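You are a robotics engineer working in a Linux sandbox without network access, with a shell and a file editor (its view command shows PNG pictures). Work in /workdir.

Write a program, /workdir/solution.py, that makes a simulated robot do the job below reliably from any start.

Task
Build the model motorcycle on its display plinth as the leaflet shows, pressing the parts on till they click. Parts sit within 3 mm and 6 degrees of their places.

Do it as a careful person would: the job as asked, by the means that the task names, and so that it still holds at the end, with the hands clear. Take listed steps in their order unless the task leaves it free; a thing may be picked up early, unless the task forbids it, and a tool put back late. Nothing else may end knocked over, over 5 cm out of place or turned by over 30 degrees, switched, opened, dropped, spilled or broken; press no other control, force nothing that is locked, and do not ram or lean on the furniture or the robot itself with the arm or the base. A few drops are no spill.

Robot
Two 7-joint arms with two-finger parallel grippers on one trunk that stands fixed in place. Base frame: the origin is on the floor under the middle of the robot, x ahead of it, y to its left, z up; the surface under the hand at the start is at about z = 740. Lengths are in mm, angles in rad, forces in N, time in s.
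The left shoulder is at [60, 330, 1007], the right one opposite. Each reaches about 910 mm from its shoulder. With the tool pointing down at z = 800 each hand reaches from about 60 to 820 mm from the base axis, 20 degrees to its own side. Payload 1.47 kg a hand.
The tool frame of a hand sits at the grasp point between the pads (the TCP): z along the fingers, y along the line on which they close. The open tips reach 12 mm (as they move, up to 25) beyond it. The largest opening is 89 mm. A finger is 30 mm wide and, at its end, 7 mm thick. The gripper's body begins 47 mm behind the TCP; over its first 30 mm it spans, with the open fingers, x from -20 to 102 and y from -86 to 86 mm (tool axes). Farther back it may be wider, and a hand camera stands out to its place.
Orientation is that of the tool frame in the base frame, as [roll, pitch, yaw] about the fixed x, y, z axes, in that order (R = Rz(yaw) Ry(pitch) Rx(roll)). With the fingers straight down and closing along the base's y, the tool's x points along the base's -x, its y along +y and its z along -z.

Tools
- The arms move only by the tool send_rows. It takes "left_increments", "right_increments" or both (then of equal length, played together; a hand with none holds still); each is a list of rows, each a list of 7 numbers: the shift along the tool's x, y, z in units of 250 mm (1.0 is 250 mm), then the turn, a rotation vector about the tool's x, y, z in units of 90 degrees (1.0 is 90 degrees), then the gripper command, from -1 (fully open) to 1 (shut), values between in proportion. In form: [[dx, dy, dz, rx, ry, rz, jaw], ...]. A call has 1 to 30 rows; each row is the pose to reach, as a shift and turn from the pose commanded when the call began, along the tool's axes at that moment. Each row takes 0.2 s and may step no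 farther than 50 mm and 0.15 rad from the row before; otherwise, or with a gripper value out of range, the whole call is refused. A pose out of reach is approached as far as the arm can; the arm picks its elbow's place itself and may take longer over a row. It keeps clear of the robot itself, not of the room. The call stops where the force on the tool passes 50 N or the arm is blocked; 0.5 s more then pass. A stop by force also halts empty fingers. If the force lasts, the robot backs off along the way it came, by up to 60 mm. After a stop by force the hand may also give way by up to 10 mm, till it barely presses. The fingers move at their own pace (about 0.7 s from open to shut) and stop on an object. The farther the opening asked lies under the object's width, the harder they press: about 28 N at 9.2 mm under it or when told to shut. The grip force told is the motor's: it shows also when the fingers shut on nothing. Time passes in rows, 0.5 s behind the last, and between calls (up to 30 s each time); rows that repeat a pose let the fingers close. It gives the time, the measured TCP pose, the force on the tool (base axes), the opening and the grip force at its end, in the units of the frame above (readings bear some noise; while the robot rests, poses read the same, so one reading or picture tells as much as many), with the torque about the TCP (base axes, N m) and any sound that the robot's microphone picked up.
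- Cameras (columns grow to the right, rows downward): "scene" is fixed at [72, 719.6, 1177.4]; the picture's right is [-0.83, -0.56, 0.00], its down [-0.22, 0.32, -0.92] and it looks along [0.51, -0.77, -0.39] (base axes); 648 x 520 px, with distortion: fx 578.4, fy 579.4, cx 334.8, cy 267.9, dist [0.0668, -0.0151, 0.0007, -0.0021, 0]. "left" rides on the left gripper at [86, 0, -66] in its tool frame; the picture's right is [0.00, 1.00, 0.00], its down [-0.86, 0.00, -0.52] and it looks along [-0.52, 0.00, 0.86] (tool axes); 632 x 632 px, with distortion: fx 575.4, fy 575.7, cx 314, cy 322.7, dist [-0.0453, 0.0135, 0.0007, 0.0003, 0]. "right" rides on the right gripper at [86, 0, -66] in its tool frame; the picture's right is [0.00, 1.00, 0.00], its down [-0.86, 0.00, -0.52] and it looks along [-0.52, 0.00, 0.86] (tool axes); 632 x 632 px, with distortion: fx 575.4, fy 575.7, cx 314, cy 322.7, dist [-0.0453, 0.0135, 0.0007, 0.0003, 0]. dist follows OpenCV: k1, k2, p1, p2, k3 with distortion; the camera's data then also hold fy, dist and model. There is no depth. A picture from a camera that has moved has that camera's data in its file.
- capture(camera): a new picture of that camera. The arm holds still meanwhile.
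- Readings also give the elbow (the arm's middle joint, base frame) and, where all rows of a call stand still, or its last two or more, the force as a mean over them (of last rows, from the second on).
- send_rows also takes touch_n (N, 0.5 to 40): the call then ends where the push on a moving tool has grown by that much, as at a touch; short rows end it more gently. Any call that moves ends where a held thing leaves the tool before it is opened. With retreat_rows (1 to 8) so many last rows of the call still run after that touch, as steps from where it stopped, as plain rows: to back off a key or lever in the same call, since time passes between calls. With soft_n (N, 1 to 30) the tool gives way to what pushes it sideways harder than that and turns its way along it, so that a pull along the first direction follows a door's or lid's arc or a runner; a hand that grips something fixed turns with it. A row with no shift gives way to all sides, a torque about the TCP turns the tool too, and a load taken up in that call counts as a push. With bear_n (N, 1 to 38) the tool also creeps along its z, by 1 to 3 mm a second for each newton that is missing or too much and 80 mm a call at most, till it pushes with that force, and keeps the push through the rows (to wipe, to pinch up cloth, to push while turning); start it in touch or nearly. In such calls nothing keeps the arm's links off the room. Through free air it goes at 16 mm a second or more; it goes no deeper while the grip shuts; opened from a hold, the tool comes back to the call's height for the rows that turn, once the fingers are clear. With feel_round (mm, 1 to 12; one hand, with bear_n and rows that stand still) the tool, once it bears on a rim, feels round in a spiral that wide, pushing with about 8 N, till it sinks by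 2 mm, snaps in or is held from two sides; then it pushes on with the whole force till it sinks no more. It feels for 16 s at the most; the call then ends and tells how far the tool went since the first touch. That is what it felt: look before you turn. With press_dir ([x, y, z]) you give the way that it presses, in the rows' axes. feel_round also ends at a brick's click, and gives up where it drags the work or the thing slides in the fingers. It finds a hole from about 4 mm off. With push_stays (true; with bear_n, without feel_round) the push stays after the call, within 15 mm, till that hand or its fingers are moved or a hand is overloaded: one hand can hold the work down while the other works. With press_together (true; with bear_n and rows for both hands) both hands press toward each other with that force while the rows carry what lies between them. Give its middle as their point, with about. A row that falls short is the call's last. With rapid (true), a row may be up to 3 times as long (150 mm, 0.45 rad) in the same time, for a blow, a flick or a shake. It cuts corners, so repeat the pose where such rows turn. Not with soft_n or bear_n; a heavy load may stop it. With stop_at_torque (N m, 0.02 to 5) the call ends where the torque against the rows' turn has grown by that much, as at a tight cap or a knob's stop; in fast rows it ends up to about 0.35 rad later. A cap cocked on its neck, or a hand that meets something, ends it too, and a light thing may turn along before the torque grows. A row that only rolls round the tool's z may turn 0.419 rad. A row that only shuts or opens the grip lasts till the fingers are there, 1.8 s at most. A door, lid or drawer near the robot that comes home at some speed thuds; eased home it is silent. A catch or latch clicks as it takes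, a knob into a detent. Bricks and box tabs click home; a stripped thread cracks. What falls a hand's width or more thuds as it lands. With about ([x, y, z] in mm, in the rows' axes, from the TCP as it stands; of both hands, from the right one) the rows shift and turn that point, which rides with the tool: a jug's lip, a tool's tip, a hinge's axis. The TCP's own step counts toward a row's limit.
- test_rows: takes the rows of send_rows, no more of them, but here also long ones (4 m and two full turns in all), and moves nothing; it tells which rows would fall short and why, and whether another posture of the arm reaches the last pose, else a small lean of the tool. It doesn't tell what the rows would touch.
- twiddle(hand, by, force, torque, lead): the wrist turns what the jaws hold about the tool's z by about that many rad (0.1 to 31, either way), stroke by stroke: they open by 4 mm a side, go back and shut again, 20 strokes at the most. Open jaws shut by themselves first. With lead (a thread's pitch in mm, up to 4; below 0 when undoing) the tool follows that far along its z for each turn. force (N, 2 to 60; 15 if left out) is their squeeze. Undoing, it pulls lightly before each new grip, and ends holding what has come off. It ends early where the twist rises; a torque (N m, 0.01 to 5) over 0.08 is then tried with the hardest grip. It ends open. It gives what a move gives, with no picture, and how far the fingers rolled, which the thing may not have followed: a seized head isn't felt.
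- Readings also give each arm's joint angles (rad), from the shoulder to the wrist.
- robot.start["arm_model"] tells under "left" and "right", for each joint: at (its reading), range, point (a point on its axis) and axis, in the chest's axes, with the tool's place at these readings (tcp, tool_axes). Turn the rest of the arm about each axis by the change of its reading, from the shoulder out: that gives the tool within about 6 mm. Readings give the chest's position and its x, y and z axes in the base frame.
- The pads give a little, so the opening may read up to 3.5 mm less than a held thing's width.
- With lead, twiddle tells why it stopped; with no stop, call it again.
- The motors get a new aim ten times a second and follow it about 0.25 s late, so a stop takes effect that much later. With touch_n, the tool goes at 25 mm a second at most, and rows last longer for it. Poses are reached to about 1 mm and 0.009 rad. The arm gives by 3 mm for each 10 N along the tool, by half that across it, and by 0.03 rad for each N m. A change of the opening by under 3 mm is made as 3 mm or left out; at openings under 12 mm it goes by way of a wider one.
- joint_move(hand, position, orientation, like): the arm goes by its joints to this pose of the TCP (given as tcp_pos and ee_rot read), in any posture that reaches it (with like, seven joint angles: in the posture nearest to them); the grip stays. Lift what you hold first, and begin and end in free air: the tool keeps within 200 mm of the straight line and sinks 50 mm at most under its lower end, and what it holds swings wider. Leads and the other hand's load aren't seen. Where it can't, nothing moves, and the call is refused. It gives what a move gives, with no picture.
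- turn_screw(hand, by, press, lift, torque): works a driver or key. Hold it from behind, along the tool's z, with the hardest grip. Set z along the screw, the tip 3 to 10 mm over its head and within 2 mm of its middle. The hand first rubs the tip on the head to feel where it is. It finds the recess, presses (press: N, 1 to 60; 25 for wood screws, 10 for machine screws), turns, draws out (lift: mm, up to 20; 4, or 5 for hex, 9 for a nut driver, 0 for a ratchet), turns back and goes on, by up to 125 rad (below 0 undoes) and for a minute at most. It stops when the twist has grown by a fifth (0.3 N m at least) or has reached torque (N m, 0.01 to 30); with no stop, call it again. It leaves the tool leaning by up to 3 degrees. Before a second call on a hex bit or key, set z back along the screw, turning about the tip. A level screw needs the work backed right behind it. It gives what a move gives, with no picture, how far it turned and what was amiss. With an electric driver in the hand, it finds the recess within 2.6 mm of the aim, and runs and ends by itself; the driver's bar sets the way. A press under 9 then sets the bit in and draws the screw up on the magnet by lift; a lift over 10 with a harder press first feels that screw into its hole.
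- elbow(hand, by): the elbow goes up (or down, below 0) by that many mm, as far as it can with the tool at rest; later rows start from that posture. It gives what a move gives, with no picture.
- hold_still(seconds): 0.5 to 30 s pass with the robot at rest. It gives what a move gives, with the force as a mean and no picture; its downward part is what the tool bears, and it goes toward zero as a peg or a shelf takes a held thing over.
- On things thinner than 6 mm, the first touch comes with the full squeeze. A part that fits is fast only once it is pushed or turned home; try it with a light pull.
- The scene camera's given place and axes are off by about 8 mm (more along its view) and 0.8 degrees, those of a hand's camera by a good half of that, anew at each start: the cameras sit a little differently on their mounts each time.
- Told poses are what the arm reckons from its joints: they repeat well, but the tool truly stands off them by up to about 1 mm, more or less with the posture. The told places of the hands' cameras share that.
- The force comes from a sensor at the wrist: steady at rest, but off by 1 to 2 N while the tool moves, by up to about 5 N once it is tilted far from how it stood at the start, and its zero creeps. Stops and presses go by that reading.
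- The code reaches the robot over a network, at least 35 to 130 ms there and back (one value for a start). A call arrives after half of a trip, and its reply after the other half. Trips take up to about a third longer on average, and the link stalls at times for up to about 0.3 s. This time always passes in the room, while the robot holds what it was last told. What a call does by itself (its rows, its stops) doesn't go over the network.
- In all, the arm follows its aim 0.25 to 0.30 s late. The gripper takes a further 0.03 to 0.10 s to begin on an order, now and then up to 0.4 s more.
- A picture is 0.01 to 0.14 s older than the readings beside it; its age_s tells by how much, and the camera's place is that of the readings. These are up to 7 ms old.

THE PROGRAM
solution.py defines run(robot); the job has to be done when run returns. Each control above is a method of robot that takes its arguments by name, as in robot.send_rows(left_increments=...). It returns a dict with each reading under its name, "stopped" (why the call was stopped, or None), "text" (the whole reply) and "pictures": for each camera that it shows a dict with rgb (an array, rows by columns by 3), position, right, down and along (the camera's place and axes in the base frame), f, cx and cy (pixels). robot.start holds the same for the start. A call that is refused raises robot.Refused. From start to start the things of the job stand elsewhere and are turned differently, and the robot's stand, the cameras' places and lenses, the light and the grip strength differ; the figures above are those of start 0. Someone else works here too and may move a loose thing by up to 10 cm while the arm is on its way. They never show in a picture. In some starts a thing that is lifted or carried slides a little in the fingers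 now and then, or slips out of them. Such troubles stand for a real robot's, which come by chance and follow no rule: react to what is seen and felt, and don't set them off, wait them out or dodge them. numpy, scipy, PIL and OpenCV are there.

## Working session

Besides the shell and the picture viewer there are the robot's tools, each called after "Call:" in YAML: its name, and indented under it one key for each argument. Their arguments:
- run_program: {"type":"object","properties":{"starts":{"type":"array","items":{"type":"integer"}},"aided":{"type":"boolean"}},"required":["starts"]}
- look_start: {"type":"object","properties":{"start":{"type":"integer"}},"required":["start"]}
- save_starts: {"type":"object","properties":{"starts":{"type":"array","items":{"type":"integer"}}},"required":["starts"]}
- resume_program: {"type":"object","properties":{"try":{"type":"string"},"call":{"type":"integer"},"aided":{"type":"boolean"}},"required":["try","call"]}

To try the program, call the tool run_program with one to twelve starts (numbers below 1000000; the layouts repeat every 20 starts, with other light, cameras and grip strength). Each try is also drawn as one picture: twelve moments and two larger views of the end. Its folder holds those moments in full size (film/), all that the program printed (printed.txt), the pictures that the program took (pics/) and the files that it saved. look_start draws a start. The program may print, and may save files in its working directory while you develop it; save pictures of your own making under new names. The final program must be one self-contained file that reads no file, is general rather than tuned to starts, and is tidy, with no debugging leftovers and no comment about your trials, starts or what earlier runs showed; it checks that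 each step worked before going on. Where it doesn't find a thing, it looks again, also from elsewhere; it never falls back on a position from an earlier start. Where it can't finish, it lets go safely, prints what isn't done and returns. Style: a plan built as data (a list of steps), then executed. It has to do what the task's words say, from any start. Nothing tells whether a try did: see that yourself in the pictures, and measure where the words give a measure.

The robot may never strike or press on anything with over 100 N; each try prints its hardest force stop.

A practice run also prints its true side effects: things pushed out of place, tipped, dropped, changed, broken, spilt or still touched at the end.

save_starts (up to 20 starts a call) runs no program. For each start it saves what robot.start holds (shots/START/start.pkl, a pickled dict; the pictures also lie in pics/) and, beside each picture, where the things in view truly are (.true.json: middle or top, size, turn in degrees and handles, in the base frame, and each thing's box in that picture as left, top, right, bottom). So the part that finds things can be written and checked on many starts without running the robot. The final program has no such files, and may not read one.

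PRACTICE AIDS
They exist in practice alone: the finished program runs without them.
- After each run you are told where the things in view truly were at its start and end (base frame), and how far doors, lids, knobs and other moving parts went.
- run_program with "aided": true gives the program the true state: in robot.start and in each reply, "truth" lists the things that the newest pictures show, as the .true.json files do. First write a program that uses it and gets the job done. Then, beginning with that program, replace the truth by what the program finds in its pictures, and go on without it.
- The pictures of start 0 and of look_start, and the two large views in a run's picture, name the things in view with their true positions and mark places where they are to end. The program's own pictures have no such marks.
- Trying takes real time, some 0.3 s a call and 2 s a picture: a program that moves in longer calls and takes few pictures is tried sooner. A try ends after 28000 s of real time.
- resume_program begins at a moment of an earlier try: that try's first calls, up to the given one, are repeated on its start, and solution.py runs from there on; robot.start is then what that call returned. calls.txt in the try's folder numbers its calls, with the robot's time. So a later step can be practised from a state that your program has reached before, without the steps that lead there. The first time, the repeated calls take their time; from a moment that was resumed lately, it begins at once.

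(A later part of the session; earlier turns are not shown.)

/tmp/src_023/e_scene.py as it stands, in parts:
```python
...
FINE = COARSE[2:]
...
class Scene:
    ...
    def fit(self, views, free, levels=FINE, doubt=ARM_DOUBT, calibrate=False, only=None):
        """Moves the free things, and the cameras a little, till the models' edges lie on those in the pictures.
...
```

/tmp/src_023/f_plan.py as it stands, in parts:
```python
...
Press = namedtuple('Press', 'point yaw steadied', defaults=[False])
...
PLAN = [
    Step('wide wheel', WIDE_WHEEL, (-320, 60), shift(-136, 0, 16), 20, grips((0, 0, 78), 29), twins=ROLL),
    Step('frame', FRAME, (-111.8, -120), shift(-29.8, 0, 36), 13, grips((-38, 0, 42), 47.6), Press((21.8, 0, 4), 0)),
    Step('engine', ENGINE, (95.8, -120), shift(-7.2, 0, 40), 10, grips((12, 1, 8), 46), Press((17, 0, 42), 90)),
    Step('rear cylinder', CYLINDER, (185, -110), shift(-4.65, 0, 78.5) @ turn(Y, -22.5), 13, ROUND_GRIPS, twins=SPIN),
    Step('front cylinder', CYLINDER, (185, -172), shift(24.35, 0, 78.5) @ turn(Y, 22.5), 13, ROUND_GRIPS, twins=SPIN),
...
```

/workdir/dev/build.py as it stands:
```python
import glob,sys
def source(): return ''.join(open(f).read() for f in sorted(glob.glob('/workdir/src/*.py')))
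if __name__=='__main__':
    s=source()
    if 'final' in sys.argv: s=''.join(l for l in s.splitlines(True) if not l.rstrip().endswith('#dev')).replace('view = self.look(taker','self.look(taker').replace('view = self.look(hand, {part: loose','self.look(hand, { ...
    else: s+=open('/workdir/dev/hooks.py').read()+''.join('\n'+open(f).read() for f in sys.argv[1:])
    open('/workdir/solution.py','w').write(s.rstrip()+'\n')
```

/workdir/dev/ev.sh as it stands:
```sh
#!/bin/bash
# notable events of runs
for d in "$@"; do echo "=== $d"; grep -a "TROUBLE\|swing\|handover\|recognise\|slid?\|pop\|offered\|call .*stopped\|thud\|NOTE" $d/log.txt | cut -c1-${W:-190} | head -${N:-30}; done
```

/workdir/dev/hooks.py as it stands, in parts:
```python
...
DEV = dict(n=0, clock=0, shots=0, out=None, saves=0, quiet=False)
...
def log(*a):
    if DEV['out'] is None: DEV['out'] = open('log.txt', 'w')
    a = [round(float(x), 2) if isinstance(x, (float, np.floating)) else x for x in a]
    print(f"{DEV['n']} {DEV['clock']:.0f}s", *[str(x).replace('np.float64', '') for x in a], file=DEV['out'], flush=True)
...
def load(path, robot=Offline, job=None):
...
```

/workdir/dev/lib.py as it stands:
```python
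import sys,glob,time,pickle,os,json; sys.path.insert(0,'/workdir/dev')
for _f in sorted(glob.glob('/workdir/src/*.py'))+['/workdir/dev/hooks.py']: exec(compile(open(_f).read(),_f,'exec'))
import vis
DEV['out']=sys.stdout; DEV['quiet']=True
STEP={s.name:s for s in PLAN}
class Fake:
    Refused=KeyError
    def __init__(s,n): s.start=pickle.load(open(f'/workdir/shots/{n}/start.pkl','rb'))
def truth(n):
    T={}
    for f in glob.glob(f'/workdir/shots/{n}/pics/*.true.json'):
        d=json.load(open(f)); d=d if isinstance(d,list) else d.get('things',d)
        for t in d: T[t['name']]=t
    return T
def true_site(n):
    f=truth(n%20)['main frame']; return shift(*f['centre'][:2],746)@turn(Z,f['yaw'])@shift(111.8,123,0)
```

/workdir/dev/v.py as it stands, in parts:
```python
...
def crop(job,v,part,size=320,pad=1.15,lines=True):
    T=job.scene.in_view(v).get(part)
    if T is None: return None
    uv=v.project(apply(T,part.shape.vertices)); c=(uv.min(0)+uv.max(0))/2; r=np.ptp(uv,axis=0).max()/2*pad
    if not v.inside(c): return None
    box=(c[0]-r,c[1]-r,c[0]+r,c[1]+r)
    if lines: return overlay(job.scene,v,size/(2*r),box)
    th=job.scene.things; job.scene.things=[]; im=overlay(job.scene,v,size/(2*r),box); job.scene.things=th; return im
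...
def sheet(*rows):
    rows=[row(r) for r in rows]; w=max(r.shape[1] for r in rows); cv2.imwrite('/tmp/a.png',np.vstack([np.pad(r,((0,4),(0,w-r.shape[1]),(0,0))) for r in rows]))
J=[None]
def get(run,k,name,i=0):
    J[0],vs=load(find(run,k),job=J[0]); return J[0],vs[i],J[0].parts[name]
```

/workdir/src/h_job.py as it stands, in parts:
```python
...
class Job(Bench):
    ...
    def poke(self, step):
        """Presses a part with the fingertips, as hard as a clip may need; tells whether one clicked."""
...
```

```bash
cd /workdir; sed -i 's/|thud\\|NOTE"/|thud\\|NOTE\\|put down\\|END"/; s/ \$d\/log.txt | cut/ $d\/log.txt | grep -av "slid? [0-9.]* \\(1\\.0\\|0\\.9\\)" | cut/' dev/ev.sh; N=45 W=170 dev/ev.sh runs/024_start*
```

```text
=== runs/024_start40
46 50s recognise rear cylinder 140 False 150 0 [ 184.89 -110.     19.69] [0. 0. 1.]
46 50s recognise rear cylinder 140 True 289 0 [ 184.89 -110.     19.69] [0. 0. 1.]
55 80s recognise rear cylinder 140 False 150 0 [ 184.89 -110.     19.69] [0. 0. 1.]
69 97s recognise rear cylinder 140 False 150 0 [ 184.89 -110.     19.69] [0. 0. 1.]
78 110s recognise rear cylinder 140 False 150 0 [ 184.89 -110.     19.69] [0. 0. 1.]
121 135s recognise rear cylinder 140 False 150 0.89 [ 474.82 -208.44    6.45] [-0.99  0.12  0.1 ]
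133 146s recognise rear cylinder 14 False 150 0.83 [ 474.38 -208.38    6.99] [-0.99  0.14  0.05]
158 174s swing left [-149.54 -120.12  124.99  179.98    0.08   -0.06] False
229 251s swing right [ -14.56   -0.    148.84    0.37 -144.99   -0.02] False
234 263s slid? 8.13 1.14 0.84 [-0.43 -0.04 -0.67 -0.57 -1.88  0.45]
326 373s TROUBLE the fender is not where it seemed to be
338 381s recognise fender 140 False 400 0.81 [-260.45  -32.12   29.55] [-0.01 -0.    1.  ]
347 394s recognise fender 14 False 400 0.79 [-260.38  -32.19   29.3 ] [-0. -0.  1.]
410 470s slid? 7.2 1.1 0.73 [ 1.49 -0.01 -1.09 -0.17 -0.32 -0.29]
511 587s slid? 3.92 1.12 0.66 [ 0.09 -0.54  0.43 -2.33  0.87  0.13]
617 715s slid? 1.19 7.27 0.75 [ 0.33  0.02 -3.92 -0.04  0.18  0.01]
651 753s END ['snap', 'snap', 'snap', 'snap', 'snap', 'snap', 'snap', 'snap', 'snap', 'snap'] 0 []
=== runs/024_start43
279 297s slid? 4.38 1.81 0.72 [ 1.71  1.33 -1.81 -0.12  0.44 -0.65]
500 566s END ['snap', 'snap', 'snap', 'snap', 'snap', 'snap', 'snap', 'snap', 'snap', 'snap'] 0 []
=== runs/024_start46
44 48s recognise wide wheel 140 False 120 0.93 [-393.23   84.05   53.33] [-0.  0.  1.]
59 60s recognise wide wheel 14 False 120 0.94 [-393.23   84.07   53.29] [-0.05 -0.    1.  ]
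70 74s recognise narrow wheel 140 False 117 0.91 [394.11  62.9   53.26] [-0.    0.01  1.  ]
79 84s recognise narrow wheel 14 False 117 0.93 [394.13  63.03  53.18] [ 0. -0.  1.]
173 196s TROUBLE the wide wheel is no longer where it was
184 212s recognise wide wheel 140 False 120 0.87 [-135.12    0.6    69.4 ] [-0.01  0.    1.  ]
193 221s recognise wide wheel 14 False 120 0.84 [-135.06    0.56   69.23] [-0.05 -0.    1.  ]
288 344s TROUBLE the fender is not where it seemed to be
297 354s recognise fender 140 False 400 0.89 [-251.95  -42.56   29.29] [-0.  0.  1.]
306 367s recognise fender 14 False 400 0.87 [-251.92  -42.51   29.28] [-0. -0.  1.]
310 379s TROUBLE the wide wheel is no longer where it was
319 387s recognise wide wheel 140 False 120 0.83 [-135.31    0.48   69.11] [-0.43 -0.    0.9 ]
328 397s recognise wide wheel 14 False 120 0.85 [-135.3     0.48   69.2 ] [-0.43 -0.    0.9 ]
332 406s TROUBLE the wide wheel is no longer where it was
341 415s recognise wide wheel 140 False 120 0.65 [-135.48   -2.52   69.04] [ 0.   -0.07  1.  ]
350 425s recognise wide wheel 14 False 120 0.85 [-135.29    0.55   69.28] [0.03 0.   1.  ]
354 434s TROUBLE the wide wheel is no longer where it was
363 442s recognise wide wheel 140 False 120 0.67 [-135.37   -2.34   69.16] [0.02 0.06 1.  ]
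372 452s recognise wide wheel 14 False 120 0.85 [-135.33    0.55   69.33] [ 0.03 -0.    1.  ]
376 461s TROUBLE the wide wheel is no longer where it was
385 469s recognise wide wheel 140 False 120 0.67 [-135.36   -2.24   69.29] [-0.   -0.06  1.  ]
394 479s recognise wide wheel 14 False 120 0.85 [-135.32    0.54   69.31] [ 0.03 -0.    1.  ]
398 488s TROUBLE the wide wheel is no longer where it was
407 496s recognise wide wheel 140 False 120 0.83 [-135.38    0.48   69.09] [-0.43 -0.    0.9 ]
416 507s recognise wide wheel 14 False 120 0.86 [-135.34    0.49   69.18] [0.04 0.   1.  ]
420 516s TROUBLE the wide wheel is no longer where it was
429 524s recognise wide wheel 140 False 120 0.68 [-135.43   -1.52   69.14] [ 0.01 -0.05  1.  ]
438 534s recognise wide wheel 14 False 120 0.86 [-135.34    0.49   69.26] [-0.43 -0.    0.9 ]
508 623s slid? 4.86 1.7 0.74 [ 2.31  0.8  -1.97  0.03  0.52 -0.12]
737 915s END ['snap', 'snap', 'snap', 'snap', 'snap', 'snap', 'snap', 'snap', 'snap', 'snap'] 0 []
=== runs/024_start48
157 47s recognise backbone 140 False 744 0.85 [399.01 -64.21   7.29] [-0.    1.    0.02]
166 59s recognise backbone 14 False 744 0.85 [399.05 -64.33   7.13] [ 0.    1.   -0.01]
171 66s swing left [-320.25   60.19  162.72    0.04  180.      0.01] False
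177 66s swing left [-320.25   60.19  162.72    0.04  180.      0.01] False
183 66s swing left [-320.25   60.19  162.72    0.04  180.      0.01] True
242 137s slid? 1.92 4.32 0.64 [ 0.27 -1.81  0.12 -0.36  0.19 -0.6 ]
254 151s TROUBLE the engine missed its pegs
268 171s    call send_rows {'bear_n': 10, 'feel_round': 2.5} {'stopped': 'stopped in row 3 (left hand): it sank and bears again, or is held from two sides; the commanded 
334 252s slid? 9.02 1.29 0.75 [-0.64 -1.84 -0.89  1.16  0.16 -0.82]
339 258s slid? 2.2 3.82 0.71 [-0.46  0.17  1.85  0.47  0.5  -5.13]
341 261s swing left [ -30.98  -39.58  129.48 -144.71  -99.3     6.96] False
354 275s TROUBLE the exhaust missed its pegs
358 278s slid? 11.64 1.29 0.88 [ 0.98  0.24  1.26  0.41 -5.    2.12]
382 306s handover right cost 20.0 14 [  23.65 -118.89  175.81  -83.24  105.31  -24.96] [  65.88  -41.63  191.96  110.04 -104.69  -63.91]
390 320s slid? 1.6 7.09 0.86 [-0.95 -0.03 -2.1  -0.44 -3.85 -1.22]
390 320s offered [-0.85 -2.68 -0.73 -0.43  1.33 -3.65] 0.86
392 323s offered [-0.02  0.19 -0.25  0.27 -0.05 -0.01] 0.85
406 334s swing left [  20.26   -2.72  185.54 -179.62    0.19    0.24] False
412 345s slid? 6.64 1.11 0.66 [ 0.3  -0.73 -0.77 -0.36  0.49  0.31]
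430 362s swing left [-316.82  -54.92  122.75    0.09 -179.98    0.07] False
488 433s slid? 2.02 2.12 0.54 [ 0.21 -1.56 -0.63 -0.05  0.17 -1.83]
491 436s slid? 4.73 1.13 0.6 [ 0.49 -0.14 -0.4   1.16  1.43 -0.55]
644 619s TROUBLE the left hand touched something too early
659 637s TROUBLE the left hand touched something too early
674 655s TROUBLE the left hand touched something too early
689 672s TROUBLE the left hand touched something too early
704 690s TROUBLE the left hand touched something too early
801 801s END ['snap', 'snap', 'snap', 'snap', 'snap', 'snap', 'snap', 'snap', 'snap', 'snap'] 0 []
=== runs/024_start52
45 48s recognise fork 140 False 570 0.77 [354.83 -12.22  28.19] [ 0.09  1.   -0.01]
54 62s recognise fork 14 False 570 0.77 [354.78 -12.3   28.33] [ 0.09  1.   -0.01]
87 106s    call send_rows {} {'stopped': 'stopped in row 5 (left hand): the held thing left the tool; the commanded pose is now the measured one'}
88 107s TROUBLE the frame slipped out of the fingers
101 119s recognise frame 140 False 616 0.91 [-95.97 -90.29  49.94] [-0. -0.  1.]
110 134s recognise frame 14 False 616 0.91 [-95.91 -90.33  50.23] [ 0. -0.  1.]
377 472s slid? 4.93 1.51 0.7 [ 1.88  0.39 -1.88  0.05  0.66  0.  ]
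407 504s slid? 0.94 8.71 0.83 [-3.71  0.12  6.61 -0.53  6.35 -0.04]
428 531s handover right cost 8.13 46.03 [-40.17 -54.65 200.56 116.58  92.48  60.68] [   8.91  -92.96  194.34  -46.74 -123.28   -3.23]
430 534s    call send_rows {} {'stopped': 'stopped in row 7 (right hand): the held thing left the tool; the commanded pose is now the measured one'}
431 535s TROUBLE the fork slipped out of the fingers
447 554s recognise fork 140 False 570 0.72 [374.08 -66.14  20.63] [-0.15 -0.99 -0.08]
456 567s recognise fork 14 False 570 0.72 [373.99 -66.2   20.64] [-0.15 -0.99 -0.08]
456 567s recognise fork 14 True 5642 0.72 [373.98 -66.2   20.64] [-0.15 -0.99 -0.08]
459 567s swing right [345.36 -73.27 117.01 -30.85 175.41 -14.96] False
472 614s handover right cost 180.0 46 [-43.06 -74.53 282.43 -83.6  104.48 -25.28] [  11.69  -72.86  279.43    3.94 -133.86  -25.84]
479 630s offered [ 1.28  0.81 -0.66  0.56 -0.13 -0.15] 0.9
481 631s offered [-0.06  0.03 -0.34  0.01  0.24 -0.06] 0.85
495 643s swing left [ 73.42   0.96 208.87   0.25 149.77  -0.12] False
507 643s swing left [ 73.42   0.96 208.87   0.25 149.77  -0.12] False
519 643s swing left [ 73.42   0.96 208.87   0.25 149.77  -0.12] True
526 658s slid? 8.86 0.76 0.62 [-12.29   1.82  12.82  -0.37   6.08  -0.63]
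531 666s TROUBLE the fork missed its pegs
535 668s slid? 2.29 5.88 0.75 [ 6.83 -0.    1.45  0.34 -0.39  0.1 ]
606 764s    call send_rows {} {'heard': 'pop'}
800 1004s slid? 5.32 1.85 0.8 [ 0.86  0.01 -3.44 -0.27  0.06 -0.15]
833 1043s END ['snap', 'snap', 'snap', 'snap', 'snap', 'snap', 'snap', 'snap', 'pop', 'snap', 'snap'] 1 ['a clip sprang open and was not heard to take again']
=== runs/024_start54
47 49s recognise backbone 140 False 744 0.83 [349.24 -58.93   7.93] [-0.01  1.   -0.02]
56 61s recognise backbone 14 False 744 0.82 [349.25 -58.86   8.08] [-0.01  1.   -0.01]
136 156s slid? 15.19 1.1 0.87 [-1.21  0.59 -0.15 -0.04 -0.14 -0.37]
206 247s handover right cost 20.0 14 [ 71.42 -55.11 174.47 -83.51 104.29 -24.85] [  80.52 -106.33  170.3   109.84 -103.25  -63.8 ]
214 262s offered [ 0.31  0.04 -0.82 -0.41  0.07  0.19] 0.87
216 264s offered [ 0.36 -0.05  0.62 -0.19 -0.12 -0.07] 0.87
230 275s swing left [ 25.59  -0.05 185.27 179.74  -0.44  -0.07] False
325 394s slid? 4.42 1.15 0.6 [ 0.71 -0.17 -0.45  1.21  1.9  -1.16]
543 666s END ['snap', 'snap', 'snap', 'snap', 'snap', 'snap', 'snap', 'snap', 'snap', 'snap'] 0 []
```

```bash
cd /workdir; awk '$1>=519 && $1<=640' runs/024_start52/log.txt | cut -c1-170 | grep -av short | head -120
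```

```text
519 643s swing left [ 73.42   0.96 208.87   0.25 149.77  -0.12] True
524 656s inhand [ 0.01 -0.28 -0.62 -0.22  0.09  0.08] 0.76 plinth [ 0.02  1.08 -0.25] 0.89
524 656s at [ 0.3  -0.12 90.63  0.02 -0.03  0.11]
526 658s slid? 8.86 0.76 0.62 [-12.29   1.82  12.82  -0.37   6.08  -0.63]
526 658s inhand [ 0.25 -0.06 -0.23 -0.05 -0.12 -0.08] 0.71 plinth [-0.12  1.13 -0.38] 0.0
526 658s at [-0.15  0.65 13.88  0.17 -0.16  0.3 ]
527 661s height [-0.11  0.86 11.51  0.07  0.35 -0.16] [0. 0. 0.]
528 662s height [ 0.12  0.53 10.37  0.17  0.07 -0.1 ] [ 0.38 -0.23  0.4 ]
528 662s    push 9 [ 0.38 -0.23  0.4 ] 0.0
529 663s    push 9 [0.54 0.46 5.  ] 0.2
530 664s    push 9 [0.78 0.94 7.3 ] 0.2
530 664s height [ 0.92 -0.35 10.64 -0.03 -0.45 -0.1 ] [0.78 0.94 7.3 ]
530 664s height [ 0.92 -0.35 10.64 -0.03 -0.45 -0.1 ] [0.78 0.94 7.3 ]
530 664s height [ 0.92 -0.35 10.64 -0.03 -0.45 -0.1 ] [0.78 0.94 7.3 ]
530 664s height [ 0.92 -0.35 10.64 -0.03 -0.45 -0.1 ] [0.78 0.94 7.3 ]
531 666s TROUBLE the fork missed its pegs
532 667s ##### fork 2
535 668s slid? 2.29 5.88 0.75 [ 6.83 -0.    1.45  0.34 -0.39  0.1 ]
535 668s inhand [ 6.93  0.09  1.45  0.34 -0.39  0.1 ] 0.75 plinth [-0.79  0.49 -0.01] 0.9
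535 668s at [-3.9  -0.04 88.47 -0.09 -0.45 -0.59]
537 672s slid? 10.61 1.01 0.78 [ 0.23  0.03 -0.25  0.   -0.05 -0.01]
537 672s inhand [ 0.13  0.03 -0.13  0.   -0.   -0.01] 0.79 plinth [-1.29  0.68 -0.35] 0.0
537 672s at [-0.59  1.03 13.08  0.13  0.05  0.38]
538 675s height [-1.    1.16 12.03  0.13  0.1   0.38] [0. 0. 0.]
539 676s height [ 0.23  0.09  0.74  0.13  0.22 -0.08] [-0.26  0.52  1.1 ]
539 676s height [ 0.23  0.09  0.74  0.13  0.22 -0.08] [-0.26  0.52  1.1 ]
539 676s height [ 0.23  0.09  0.74  0.13  0.22 -0.08] [-0.26  0.52  1.1 ]
539 676s height [ 0.23  0.09  0.74  0.13  0.22 -0.08] [-0.26  0.52  1.1 ]
539 676s height [ 0.23  0.09  0.74  0.13  0.22 -0.08] [-0.26  0.52  1.1 ]
539 676s height [ 0.23  0.09  0.74  0.13  0.22 -0.08] [-0.26  0.52  1.1 ]
539 676s    push 0 [-0.26  0.52  1.1 ] 0.0
542 679s after [-0.48  0.44  0.94  0.22  0.26 -0.23] 0.8 plinth [-1.37  0.58 -0.31]
550 692s touch [-0.16 -0.46 -1.26 -0.39  0.05  0.39]
556 700s touch [ 0.44  0.15  0.27  0.01  0.21 -0.19]
557 702s steady [-4.18  1.42 25.19]
557 702s    push 45 [0.01 0.1  0.1 ] 0.0
558 703s    push 45 [0.01 0.1  5.7 ] 0.2
559 704s    push 45 [-1.08  0.29 12.7 ] 0.7
560 705s    push 45 [-2.48  0.31 17.1 ] 1.0
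561 706s    call send_rows {} {'heard': 'snap'}
561 706s    push 45 [-1.14 -0.41 21.7 ] 1.2
563 709s == saved s092_fork.pkl cpu 132 MB 269
563 709s ##### lamp 0
568 718s laid right cost 0.0 [-0.11 -0.11  0.02  0.01  0.02 -0.42] 0.63
571 722s grasped 27.6 28 28.0 [ 0.39 -0.19 -0.22  0.03 -0.41 -0.12]
573 724s slid? 4.44 1.08 0.67 [ 0.7  -0.11 -0.17  0.05 -0.11  2.88]
573 724s inhand [ 0.41  0.05  0.08 -0.2   0.1   0.2 ] 0.65 plinth [-1.37  0.58 -0.31] 0.0
576 727s inhand [ 0.11 -0.09 -0.09 -0.19  0.08  0.15] 0.83 plinth [-1.44  0.16  0.11] 0.92
576 727s at [-0.02 -0.52 43.81  0.55  0.24 -0.77]
578 729s inhand [ 0.04 -0.04 -0.06 -0.12  0.05  0.11] 0.83 plinth [-1.5   0.15  0.13] 0.92
578 729s at [-0.86  0.43 15.98  0.13 -0.37  0.22]
579 730s height [ 0.38 -0.76  8.53 -0.05  0.15 -0.35] [0. 0. 0.]
580 731s height [-0.11  0.39  4.15  0.01  0.26  0.1 ] [ 0.11  0.09 -0.1 ]
580 731s    push 9 [ 0.11  0.09 -0.1 ] 0.0
581 732s    push 9 [-0.29  0.22  2.3 ] 3.5
582 734s    push 9 [-0.48  0.33  7.  ] 3.7
582 734s height [0.35 0.03 0.45 0.24 0.26 0.11] [-0.48  0.33  7.  ]
582 734s height [0.35 0.03 0.45 0.24 0.26 0.11] [-0.48  0.33  7.  ]
582 734s height [0.35 0.03 0.45 0.24 0.26 0.11] [-0.48  0.33  7.  ]
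582 734s height [0.35 0.03 0.45 0.24 0.26 0.11] [-0.48  0.33  7.  ]
582 734s    push 0 [-0.48  0.33  7.  ] 0.0
583 734s    push 0 [-0.19  0.21  3.  ] -0.2
586 737s after [-0.12 -0.37  1.03 -0.73  0.47  0.06] 0.8 plinth [-1.57  0.19  0.13]
592 746s touch [ 0.28  0.29 -0.25  0.32  0.37 -0.09]
598 754s touch [ 0.28  0.09  0.16 -0.39  0.17 -0.16]
599 756s steady [-4.74  0.67 24.89]
599 756s    push 45 [-0.03 -0.3   0.2 ] 0.0
600 757s    push 45 [0.11 0.18 5.6 ] 0.5
601 758s    push 45 [ 0.98 -0.21 11.2 ] 1.6
602 759s    push 45 [ 1.52  0.33 17.2 ] 2.1
603 760s    push 45 [ 0.43  0.51 21.7 ] 2.4
604 761s    push 45 [ 0.8  -0.94 26.4 ] 2.5
605 762s    push 45 [-0.57 -0.53 30.9 ] 2.7
606 764s    call send_rows {} {'heard': 'pop'}
606 764s    push 45 [ 0.04  0.81 35.  ] 2.8
607 765s    call send_rows {} {'heard': 'snap'}
608 767s == saved s098_lamp.pkl cpu 135 MB 269
616 776s touch [ 0.43 -0.2   0.05 -0.15  0.03  0.43]
622 784s touch [ 0.46 -0.79  0.56  0.13  0.4   0.07]
623 786s steady [-5.05  0.59 25.68]
623 786s    push 45 [0.22 0.18 0.3 ] 0.0
624 787s    push 45 [0.53 0.34 5.5 ] 0.4
625 788s    push 45 [ 1.5   0.04 11.2 ] 1.0
626 789s    push 45 [ 1.7   0.11 16.8 ] 1.7
627 790s    push 45 [ 0.93  0.47 21.2 ] 1.8
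628 791s    push 45 [ 0.1  -0.88 26.2 ] 2.0
629 792s    push 45 [-0.37 -0.55 30.6 ] 2.1
630 793s    push 45 [-0.63  0.06 34.6 ] 2.5
631 794s    push 45 [-0.64 -1.25 39.4 ] 2.6
632 795s    push 45 [ 0.   -0.72 43.7 ] 2.7
```

View /workdir/runs/024_start52/film.png

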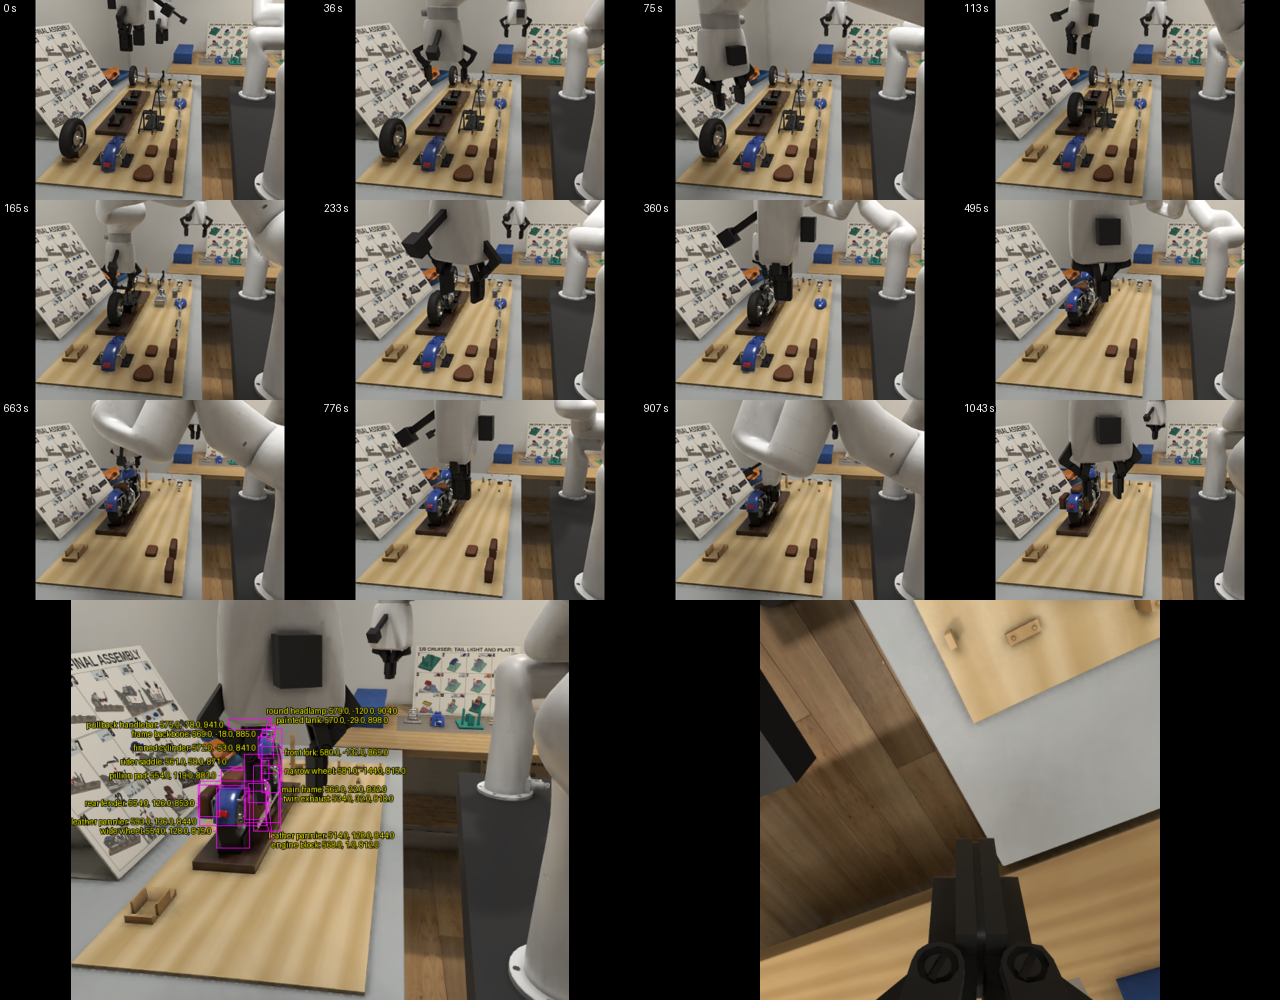

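```bash
cd /workdir; sed -n '/##### front cyl/,/##### exhaust/p' runs/024_start52/log.txt | cut -c1-150 | uniq; awk '$1>=632 && $1<=790' runs/024_start52/log.txt | grep -a "touch\|steady\|call\|####\|TROU\|after" | cut -c1-150; ls runs/024_start52 | grep "front_cyl\|exhaust\|lamp\|handlebar" | tr '\n' ' '
```

```text
200 260s ##### front cylinder 0
205 268s laid right cost 0.0 [ 0.43  0.15 -0.07  0.02 -0.01  0.13] 0.71
208 273s grasped 27.1 27.6 27.4 [-0.53 -0.66  0.19  0.12  0.07  0.12]
210 274s slid? 15.55 0.99 0.87 [ 0.3  -0.47 -0.31 -0.06 -0.03  0.07]
210 274s inhand [ 0.21 -0.48 -0.19 -0.02  0.01 -0.01] 0.87 plinth [-0.69  0.31  0.22] 0.0
213 278s slid? 15.4 1.0 0.87 [ 0.19 -0.05 -0.25  0.02 -0.13 -0.65]
213 278s inhand [ 0.12 -0.05 -0.14  0.   -0.08 -0.03] 0.86 plinth [-0.64  0.27  0.17] 0.85
213 278s at [-14.83   0.58  66.29   0.19  -0.11   0.03]
217 283s slid? 15.17 1.0 0.86 [ 0.09 -0.   -0.11  0.13 -0.02 -0.78]
217 283s inhand [ 0.06  0.01 -0.07  0.06 -0.01 -0.02] 0.86 plinth [-0.64  0.27  0.15] 0.91
217 283s at [-0.66 -0.2  16.49 -0.14  0.33  0.55]
218 286s height [ 0.07 -0.1  15.34 -0.03 -0.18 -0.14] [0. 0. 0.]
219 287s height [ 0.49  0.    0.05 -0.03 -0.18 -0.14] [0.41 0.06 0.6 ]
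219 287s    push 9 [0.41 0.06 0.6 ] 0.0
220 288s    push 9 [ 3.87 -3.05  7.39] 0.09
220 288s height [ 0.45  0.16 -0.03  0.05 -0.07 -0.19] [ 3.87 -3.05  7.39]
220 288s    push 0 [ 3.87 -3.05  7.39] 0.0
221 289s    push 0 [ 0.1  -0.01  0.6 ] -0.09
224 292s after [-0.33 -0.4   0.11 -0.48  1.65  0.03] 0.77 plinth [-0.75  0.33  0.12]
224 292s == saved s039_front_cylinder.pkl cpu 59 MB 269
224 292s ##### exhaust 0
642 808s touch [0.44 0.02 0.9  0.43 0.03 0.43]
648 816s touch [-0.08  0.77  0.46 -0.1  -0.    0.13]
649 818s steady [-4.29  0.13 25.59]
668 841s touch [-0.15  0.44  0.45 -0.11  0.17  0.01]
686 864s touch [-0.    0.46  0.3   0.21  0.02  0.26]
702 883s touch [-0.52 -0.31  0.93 -0.04  0.23 -0.16]
719 905s touch [-0.02  0.51  0.19 -0.1  -0.17  0.02]
730 918s ##### handlebar 0
748 939s after [ 0.96  0.16  1.69 -0.42 -3.08 -0.95] 0.68 plinth [-1.77 -0.17  0.51]
754 948s touch [-0.26  0.75 -0.97  0.15  0.12 -0.03]
760 956s touch [ 0.3   0.97 -1.64  0.1   0.18 -0.13]
761 958s steady [-1.47  1.3  23.8 ]
765 962s    call send_rows {} {'heard': 'snap'}
767 965s ##### right pannier 0
789 991s after [-0.3   0.08 -0.17 -0.11  0.06  0.08] 0.71 plinth [-1.74 -1.05  0.95]
789 991s ##### left pannier 0
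s034_v_front_cylinder_laid.pkl s035_v_front_cylinder.pkl s036_v_front_cylinder.pkl s037_v_front_cylinder.pkl s038_v_front_cylinder_after.pkl s039_front_cylinder.pkl s040_v_exhaust_laid.pkl s041_v_exhaust.pkl s042_v_exhaust.pkl s043_v_exhaust.pkl s044_v_exhaust_after.pkl s045_exhaust.pkl s093_v_lamp_laid.pkl s094_v_lamp.pkl s095_v_lamp.pkl s096_v_lamp.pkl s097_v_lamp_after.pkl s098_lamp.pkl s099_v_handlebar_laid.pkl s100_v_handlebar.pkl s101_v_handlebar.pkl s102_v_handlebar.pkl s103_v_handlebar_after.pkl s104_handlebar.pkl 
```

```bash
cd /workdir/dev; cat > trace.py <<'E'
from v import *
run,name=sys.argv[1:3]; out=[]
for f in sorted(glob.glob(f'../runs/{run}/s*_v_*.pkl')):
    if int(os.path.basename(f)[1:4])<int(sys.argv[3]): continue
    J[0],(v,)=load(f,job=J[0]); job=J[0]; p=job.parts[name]
    job.scene.fit([v],{},FINE[-1:],doubt=np.zeros(6),only=[p])
    if p.seen>10: out.append(f'{os.path.basename(f)[1:-4]} {p.score:.2f}/{p.seen}')
print('; '.join(out))
E
python trace.py 024_start52 'front cylinder' 38; python trace.py 024_start46 'wide wheel' 10
```

```text
038_v_front_cylinder_after 0.76/248; 042_v_exhaust 0.76/281; 043_v_exhaust 0.69/404; 044_v_exhaust_after 0.75/432; 048_v_backbone 0.88/270; 049_v_backbone 0.86/236; 050_v_backbone_after 0.88/204; 066_v_tank 0.67/42; 085_v_fork_offered 0.95/227; 086_v_fork_offered 0.98/321; 101_v_handlebar 0.35/14; 103_v_handlebar_after 0.50/27
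010_v_wide_wheel 0.76/248; 011_v_wide_wheel 0.80/247; 012_v_wide_wheel_after 0.85/257; 014_v_frame_laid 0.57/29; 016_v_frame 0.72/171; 017_v_frame 0.75/176; 018_v_frame_after 0.79/177; 028_v_rear_cylinder 0.26/45; 031_v_found_wide_wheel 0.81/219; 032_v_rear_cylinder 0.31/45; 033_v_rear_cylinder 0.32/60; 034_v_rear_cylinder_after 0.32/50; 044_v_exhaust 0.85/83; 045_v_exhaust 0.55/47; 046_v_exhaust_after 0.72/52; 057_v_found_fender 0.63/116; 058_v_fender_laid 0.19/96; 061_v_found_wide_wheel 0.82/218; 062_v_fender_laid 0.25/96; 065_v_found_wide_wheel 0.83/219; 066_v_fender_laid 0.28/97; 069_v_found_wide_wheel 0.83/220; 070_v_fender_laid 0.25/97; 073_v_found_wide_wheel 0.82/217; 074_v_fender_laid 0.29/97; 077_v_found_wide_wheel 0.83/216; 078_v_fender_laid 0.30/94; 081_v_found_wide_wheel 0.84/219; 082_v_fender_laid 0.33/95; 083_v_fender 0.46/96; 084_v_fender 0.66/27; 126_v_right_pannier 0.69/52; 127_v_right_pannier 0.66/74; 128_v_right_pannier_after 0.70/58; 132_v_left_pannier 0.69/40; 133_v_left_pannier 0.71/26; 134_v_left_pannier_after 0.66/46
```

```bash
cd /workdir/dev; ls ../runs/024_start52/film ../runs/024_start52/pics | tail -22 | tr '\n' ' '; cat > t.py <<'E'
from v import *
r=[]
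for k in (86,87,90,93,95,99,101,103):
    job,v,p=get('024_start52',k,'front cylinder'); c=crop(job,v,p,300,2.2)
    if c is not None: cv2.putText(c,str(k),(4,14),0,0.5,(0,255,255)); r.append(c)
sheet(r[:4],r[4:] or r[:1])
E
python t.py
```

```text
845_left.json 845_left.png 848_left.json 848_left.png 853_left.json 853_left.png 856_left.json 856_left.png 859_left.json 859_left.png 867_left.json 867_left.png 870_left.json 870_left.png 875_left.json 875_left.png 878_left.json 878_left.png 880_left.json 880_left.png 888_left.json 888_left.png 
```

View /tmp/a.png

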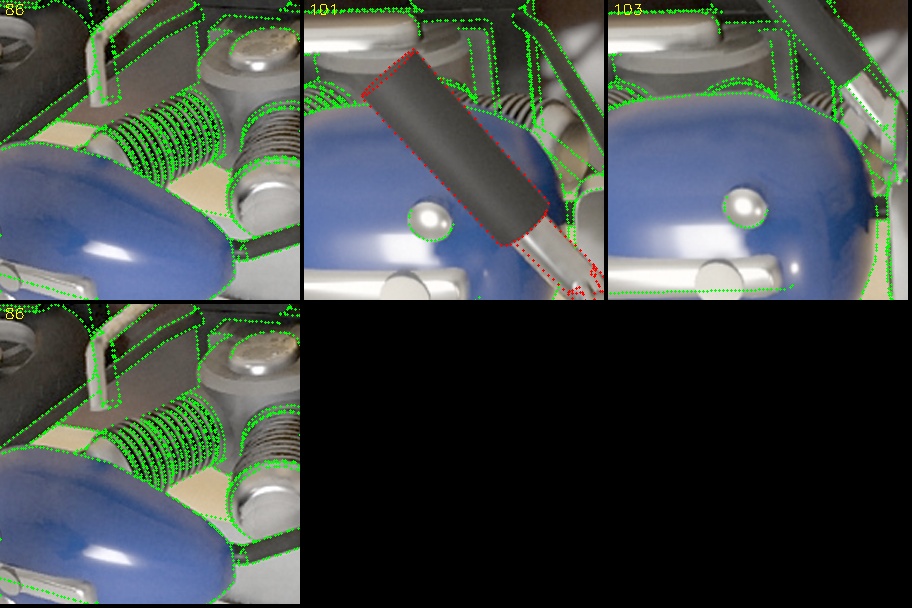

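```bash
cd /workdir/dev; cat clips.py; python clips.py 024; python clips.py 019; python clips.py 018; grep -a "'pop'" ../runs/*/log.txt | cut -c1-120
```

```text
import glob,re,sys
for d in sorted(sum([glob.glob(f'/workdir/runs/{r}_start*') for r in sys.argv[1:]],[])):
    try: L=open(d+'/log.txt',errors='ignore').read().splitlines()
    except: continue
    out=[];name='';last=0;mode='h'
    for i,l in enumerate(L):
        if '#####' in l: name=l.split('##### ')[1].rsplit(' ',1)[0]
        m=re.search(r'push (\S+) \[(.*)\] (\S+)',l)
        if m: last=float(m[2].split()[2]); mode='P' if m[1]=='45' else 'h'
        if re.search(r' touch \[',l): last=0; mode='P'
        if "'snap" in l or "'pop" in l: out.append(f"{name[:5]} {mode}{last:.0f}"+('POP' if 'pop' in l else ''))
        if 'not clicked' in l: out.append(f'{name[:5]} NO{last:.0f}')
    print(d[14:].ljust(12),' | '.join(out))
024_start40  frame h25 | engin h20 | exhau h19 | backb h10 | fende h22 | saddl h14 | tank P30 | fork P19 | lamp P23 | handl P26 | pilli h3
024_start43  frame h11 | engin h25 | exhau h18 | backb h14 | fende h19 | saddl h14 | tank h24 | fork P18 | lamp P16 | handl P18 | pilli h2
024_start46  frame h24 | engin h25 | exhau h14 | backb h16 | fende P24 | saddl h12 | tank h25 | fork P19 | lamp P23 | handl P35 | pilli h2
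024_start48  frame h20 | engin h19 | exhau h9 | backb h22 | fende h25 | saddl h13 | tank h17 | fork P23 | lamp P19 | handl P44 | pilli h1
024_start52  frame P23 | engin h20 | exhau P26 | backb h25 | fende P24 | saddl P22 | tank h24 | fork P17 | lamp P31POP | lamp P35 | handl P17 | pilli h3POP
024_start54  frame h20 | engin h21 | exhau h22 | backb h8 | fende h25 | saddl P26 | tank h14 | fork P23 | lamp P9 | handl P19 | pilli h2
019_start0   frame h22 | engin h21
019_start19  frame h21 | engin h22 | exhau h23 | backb h19 | fende h19 | saddl P23 | tank h13 | fork P18 | lamp P20 | handl P25
019_start2   frame h16 | engin h26 | exhau h19 | backb h21 | fende h20 | saddl P20 | tank h21 | fork P26 | lamp P19 | handl P15
019_start3   frame h26 | engin h20 | exhau h25 | backb h23 | fende NO43 | fende NO43 | fende NO43 | saddl P28 | tank h21 | fork P16 | lamp P21 | handl P26
019_start7   frame h14 | engin P28 | exhau h14 | backb h14 | fende h20 | saddl P23 | tank P27 | fork P14 | lamp P23 | handl P28
019_start8   frame h19 | engin h23 | exhau h21
018_start0   frame h19 | engin h18
018_start1   frame h22 | engin h26 | exhau h16 | backb h23 | fende h25 | saddl h11 | tank h15 | fork P19 | lamp P23 | handl P32
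018_start11  frame h22 | engin h23 | exhau h16 | backb h23 | fende h15 | saddl h13 | tank h26 | fork P24
018_start2   frame h22 | engin h25 | exhau h16 | backb h20
018_start6   frame h11 | engin h20 | exhau h19 | backb h13 | fende h20 | saddl P20 | tank h20 | fork P24 | lamp P16 | handl P36
018_start8   
../runs/024_start52/log.txt:606 764s    call send_rows {} {'heard': 'pop'}
../runs/024_start52/log.txt:833 1043s END ['snap', 'snap', 'snap', 'snap', 'snap', 'snap', 'snap', 'snap', 'pop', 'snap'
```

```bash
cd /workdir/dev; cat x1.py; sed -n '/##### handlebar/,/##### right/p' ../runs/024_start46/log.txt | grep -a "after\|touch\|push 45\|heard"; awk '$1>=704' ../runs/024_start48/log.txt | sed -n '1,/##### right/p' | grep -a "after\|touch\|push 45\|heard";  sed -n '/##### lamp/,/##### handle/p' ../runs/024_start46/log.txt | grep -a "after\|touch\|push 45\|heard"; sed -n '586,588p' ../runs/024_start52/calls.txt | cut -c1-200
```

```text
def run(robot):
    job,_=load('/workdir/runs/019_start3/s048_v_fender_after.pkl',robot)
    step=next(s for s in PLAN if s.name=='fender'); job.parts['fender'].pose=step.seat
    log(job.poke(step._replace(press=Press((22.2,0,60),90))))
647 801s after [ 0.99  0.94  2.65  0.58 -3.37 -0.73] 0.74 plinth [-0.57  1.37  0.02]
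653 811s touch [ 0.44  1.13 -0.06  0.03 -0.03 -0.15]
659 819s touch [ 0.61  0.1  -1.86 -0.01  0.04  0.03]
660 821s    push 45 [ 0.2 -0.1  0.1] 0.0
661 822s    push 45 [0.22 0.09 4.7 ] 0.8
662 823s    push 45 [ 0.04  0.18 10.2 ] 1.0
663 824s    push 45 [ 0.05 -0.24 15.4 ] 1.2
664 825s    push 45 [-0.04 -0.64 18.8 ] 1.6
665 826s    push 45 [-0.81  0.66 21.9 ] 1.9
666 827s    push 45 [-0.02 -1.06 26.  ] 2.0
667 828s    push 45 [ 1.48 -2.29 31.39] 2.2
668 829s    push 45 [ 1.   -1.6  34.69] 2.4
669 830s    call send_rows {} {'heard': 'snap'}
669 830s    push 45 [ 1.92 -0.82 38.09] 2.9
704 690s TROUBLE the left hand touched something too early
714 701s touch [ 0.3   0.83 -1.39  0.11  0.25 -0.07]
720 708s touch [ 0.28 -0.25 -7.47 -0.25 -0.42 -0.25]
721 710s    push 45 [-0.68  0.27  0.6 ] 0.0
722 711s    push 45 [0.12 0.29 5.2 ] 0.4
723 712s    push 45 [-0.03  0.9  10.2 ] 0.6
724 713s    push 45 [ 1.09 -1.02 16.6 ] 0.8
725 714s    push 45 [ 0.37 -0.04 19.4 ] 0.9
726 715s    push 45 [-0.08  0.5  22.6 ] 1.2
727 716s    push 45 [-0.29  0.52 26.2 ] 1.4
728 717s    push 45 [-0.03  0.09 29.8 ] 1.7
729 718s    push 45 [ 0.15  0.97 33.4 ] 2.0
730 719s    push 45 [ 1.04  0.89 37.3 ] 2.1
731 720s    push 45 [ 0.98  0.39 40.9 ] 2.2
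732 721s    push 45 [ 1.74 -1.09 44.3 ] 2.2
733 723s    call send_rows {} {'heard': 'snap'}
606 746s after [-0.46  0.76  0.84  1.15  0.51 -0.71] 0.88 plinth [-0.55  1.   -0.04]
612 755s touch [ 1.07  0.24  0.37 -0.31 -0.48  0.24]
618 764s touch [ 0.47  0.15  0.38 -0.16 -0.1   0.23]
619 766s    push 45 [ 0.2  -0.31  0.4 ] 0.0
620 767s    push 45 [1.01 0.46 4.7 ] 1.0
621 768s    push 45 [ 1.99 -1.39 11.19] 1.4
622 769s    push 45 [ 2.29 -2.02 15.99] 1.7
623 770s    push 45 [ 2.3  -1.34 19.39] 1.9
624 772s    push 45 [ 3.32 -0.88 22.89] 3.0
625 772s    call send_rows {} {'heard': 'snap'}
625 772s    push 45 [ 1.41 -1.16 25.89] 3.3
586 737.2 s capture
587 739.0 s send_rows
588 739.2 s test_rows
```

```bash
cd /workdir/dev; cat > x1.py <<'E'
def truth(job, cam='right'):
    r = job.link.robot.r.capture(camera=cam)
    print({t['name']: t.get('centre', t.get('middle')) for t in r['truth'] if any(w in t['name'] for w in ('lamp', 'fork', 'backb', 'cyl', 'frame'))})
def run(robot):
    job,_=load('/workdir/runs/024_start52/s097_v_lamp_after.pkl',robot)
    DEV['out']=sys.stdout; DEV['quiet']=True
    step=next(s for s in PLAN if s.name=='lamp'); job.parts['lamp'].pose=step.seat
    truth(job)
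    log(job.poke(step._replace(press=Press((-3,0,41.5),90,True))))
    truth(job)
E
python build.py x1.py
```

```text
(no output)
```

Call:
resume_program:
  try: "024_start52"
  call: 586
  aided: true

```text
start 52: the program ran to its end; ended at 765 s after 22 calls; force stops 0; side effects: none; picture: runs/025_start52/film.png
truly, at the start (base frame, mm): wide wheel middle [603.0, 315.0, 799.0], turned -85.0 degrees; narrow wheel middle [657.0, -323.0, 799.0], turned -85.0 degrees; finned cylinder middle [476.0, -203.0, 765.0], turned -85.0 degrees; finned cylinder middle [414.0, -208.0, 765.0], turned -85.0 degrees; pillion pad middle [397.0, 257.0, 752.0], turned -85.0 degrees; leather pannier middle [326.0, 346.0, 764.0], turned -85.0 degrees; leather pannier middle [334.0, 252.0, 764.0], turned -85.0 degrees; main frame middle [438.0, 92.0, 796.0], turned -85.0 degrees; engine block middle [460.0, -114.0, 771.0], turned -85.0 degrees; twin exhaust middle [357.0, 64.0, 778.0], turned -85.0 degrees; frame backbone middle [514.0, -353.0, 785.0], turned -85.0 degrees; rear fender middle [488.0, 309.0, 776.0], turned -85.0 degrees; painted tank middle [373.0, -110.0, 760.0], turned -85.0 degrees; rider saddle middle [388.0, 356.0, 752.0], turned -85.0 degrees; front fork middle [588.0, -364.0, 774.0], turned -71.0 degrees; round headlamp middle [409.0, -294.0, 771.0], turned -85.0 degrees
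truly, at the end (base frame, mm): wide wheel middle [558.0, 126.0, 815.0], turned -85.0 degrees; narrow wheel middle [582.0, -146.0, 815.0], turned -85.0 degrees; finned cylinder middle [569.0, 3.0, 843.0], turned -44.0 degrees; finned cylinder middle [572.0, -55.0, 842.0], turned -79.0 degrees; pillion pad middle [397.0, 257.0, 752.0], turned -85.0 degrees; leather pannier middle [326.0, 346.0, 764.0], turned -85.0 degrees; leather pannier middle [334.0, 251.0, 764.0], turned -85.0 degrees; main frame middle [564.0, 20.0, 832.0], turned -85.0 degrees; engine block middle [570.0, -1.0, 812.0], turned -85.0 degrees; twin exhaust middle [537.0, 30.0, 818.0], turned -85.0 degrees; frame backbone middle [571.0, -20.0, 886.0], turned -85.0 degrees; rear fender middle [558.0, 124.0, 853.0], turned -85.0 degrees; painted tank middle [572.0, -31.0, 898.0], turned -85.0 degrees; rider saddle middle [564.0, 56.0, 871.0], turned -85.0 degrees; front fork middle [581.0, -134.0, 865.0], turned -85.0 degrees; round headlamp middle [580.0, -122.0, 903.0], turned -85.0 degrees
{'finned cylinder': [572.0, -54.0, 842.0], 'main frame': [564.0, 20.0, 832.0], 'frame backbone': [571.0, -20.0, 886.0], 'front fork': [581.0, -134.0, 865.0], 'round headlamp': [580.0, -122.0, 904.0]}
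592 746s touch [ 0.34 -0.54  0.46 -0.15  0.2   0.03]
598 754s touch [-0.01 -0.03  0.46 -0.04  0.11  0.07]
599 756s steady [-4.73 -0.44 25.38]
599 756s    push 45 [-0.29  0.12  0.6 ] 0.0
600 757s    push 45 [-0.87  0.46  5.8 ] 0.5
601 758s    push 45 [-1.13 -0.23 11.8 ] 1.0
602 759s    push 45 [-0.72 -0.08 17.2 ] 1.4
603 760s    push 45 [-0.81  0.11 21.5 ] 1.9
604 761s    call send_rows {} {'heard': 'snap'}
604 761s    push 45 [-1.17 -0.47 24.8 ] 3.0
606 765s True
{'finned cylinder': [572.0, -55.0, 842.0], 'main frame': [564.0, 20.0, 832.0], 'frame backbone': [571.0, -20.0, 886.0], 'front fork': [581.0, -134.0, 865.0], 'round headlamp': [580.0, -122.0, 903.0]}
```

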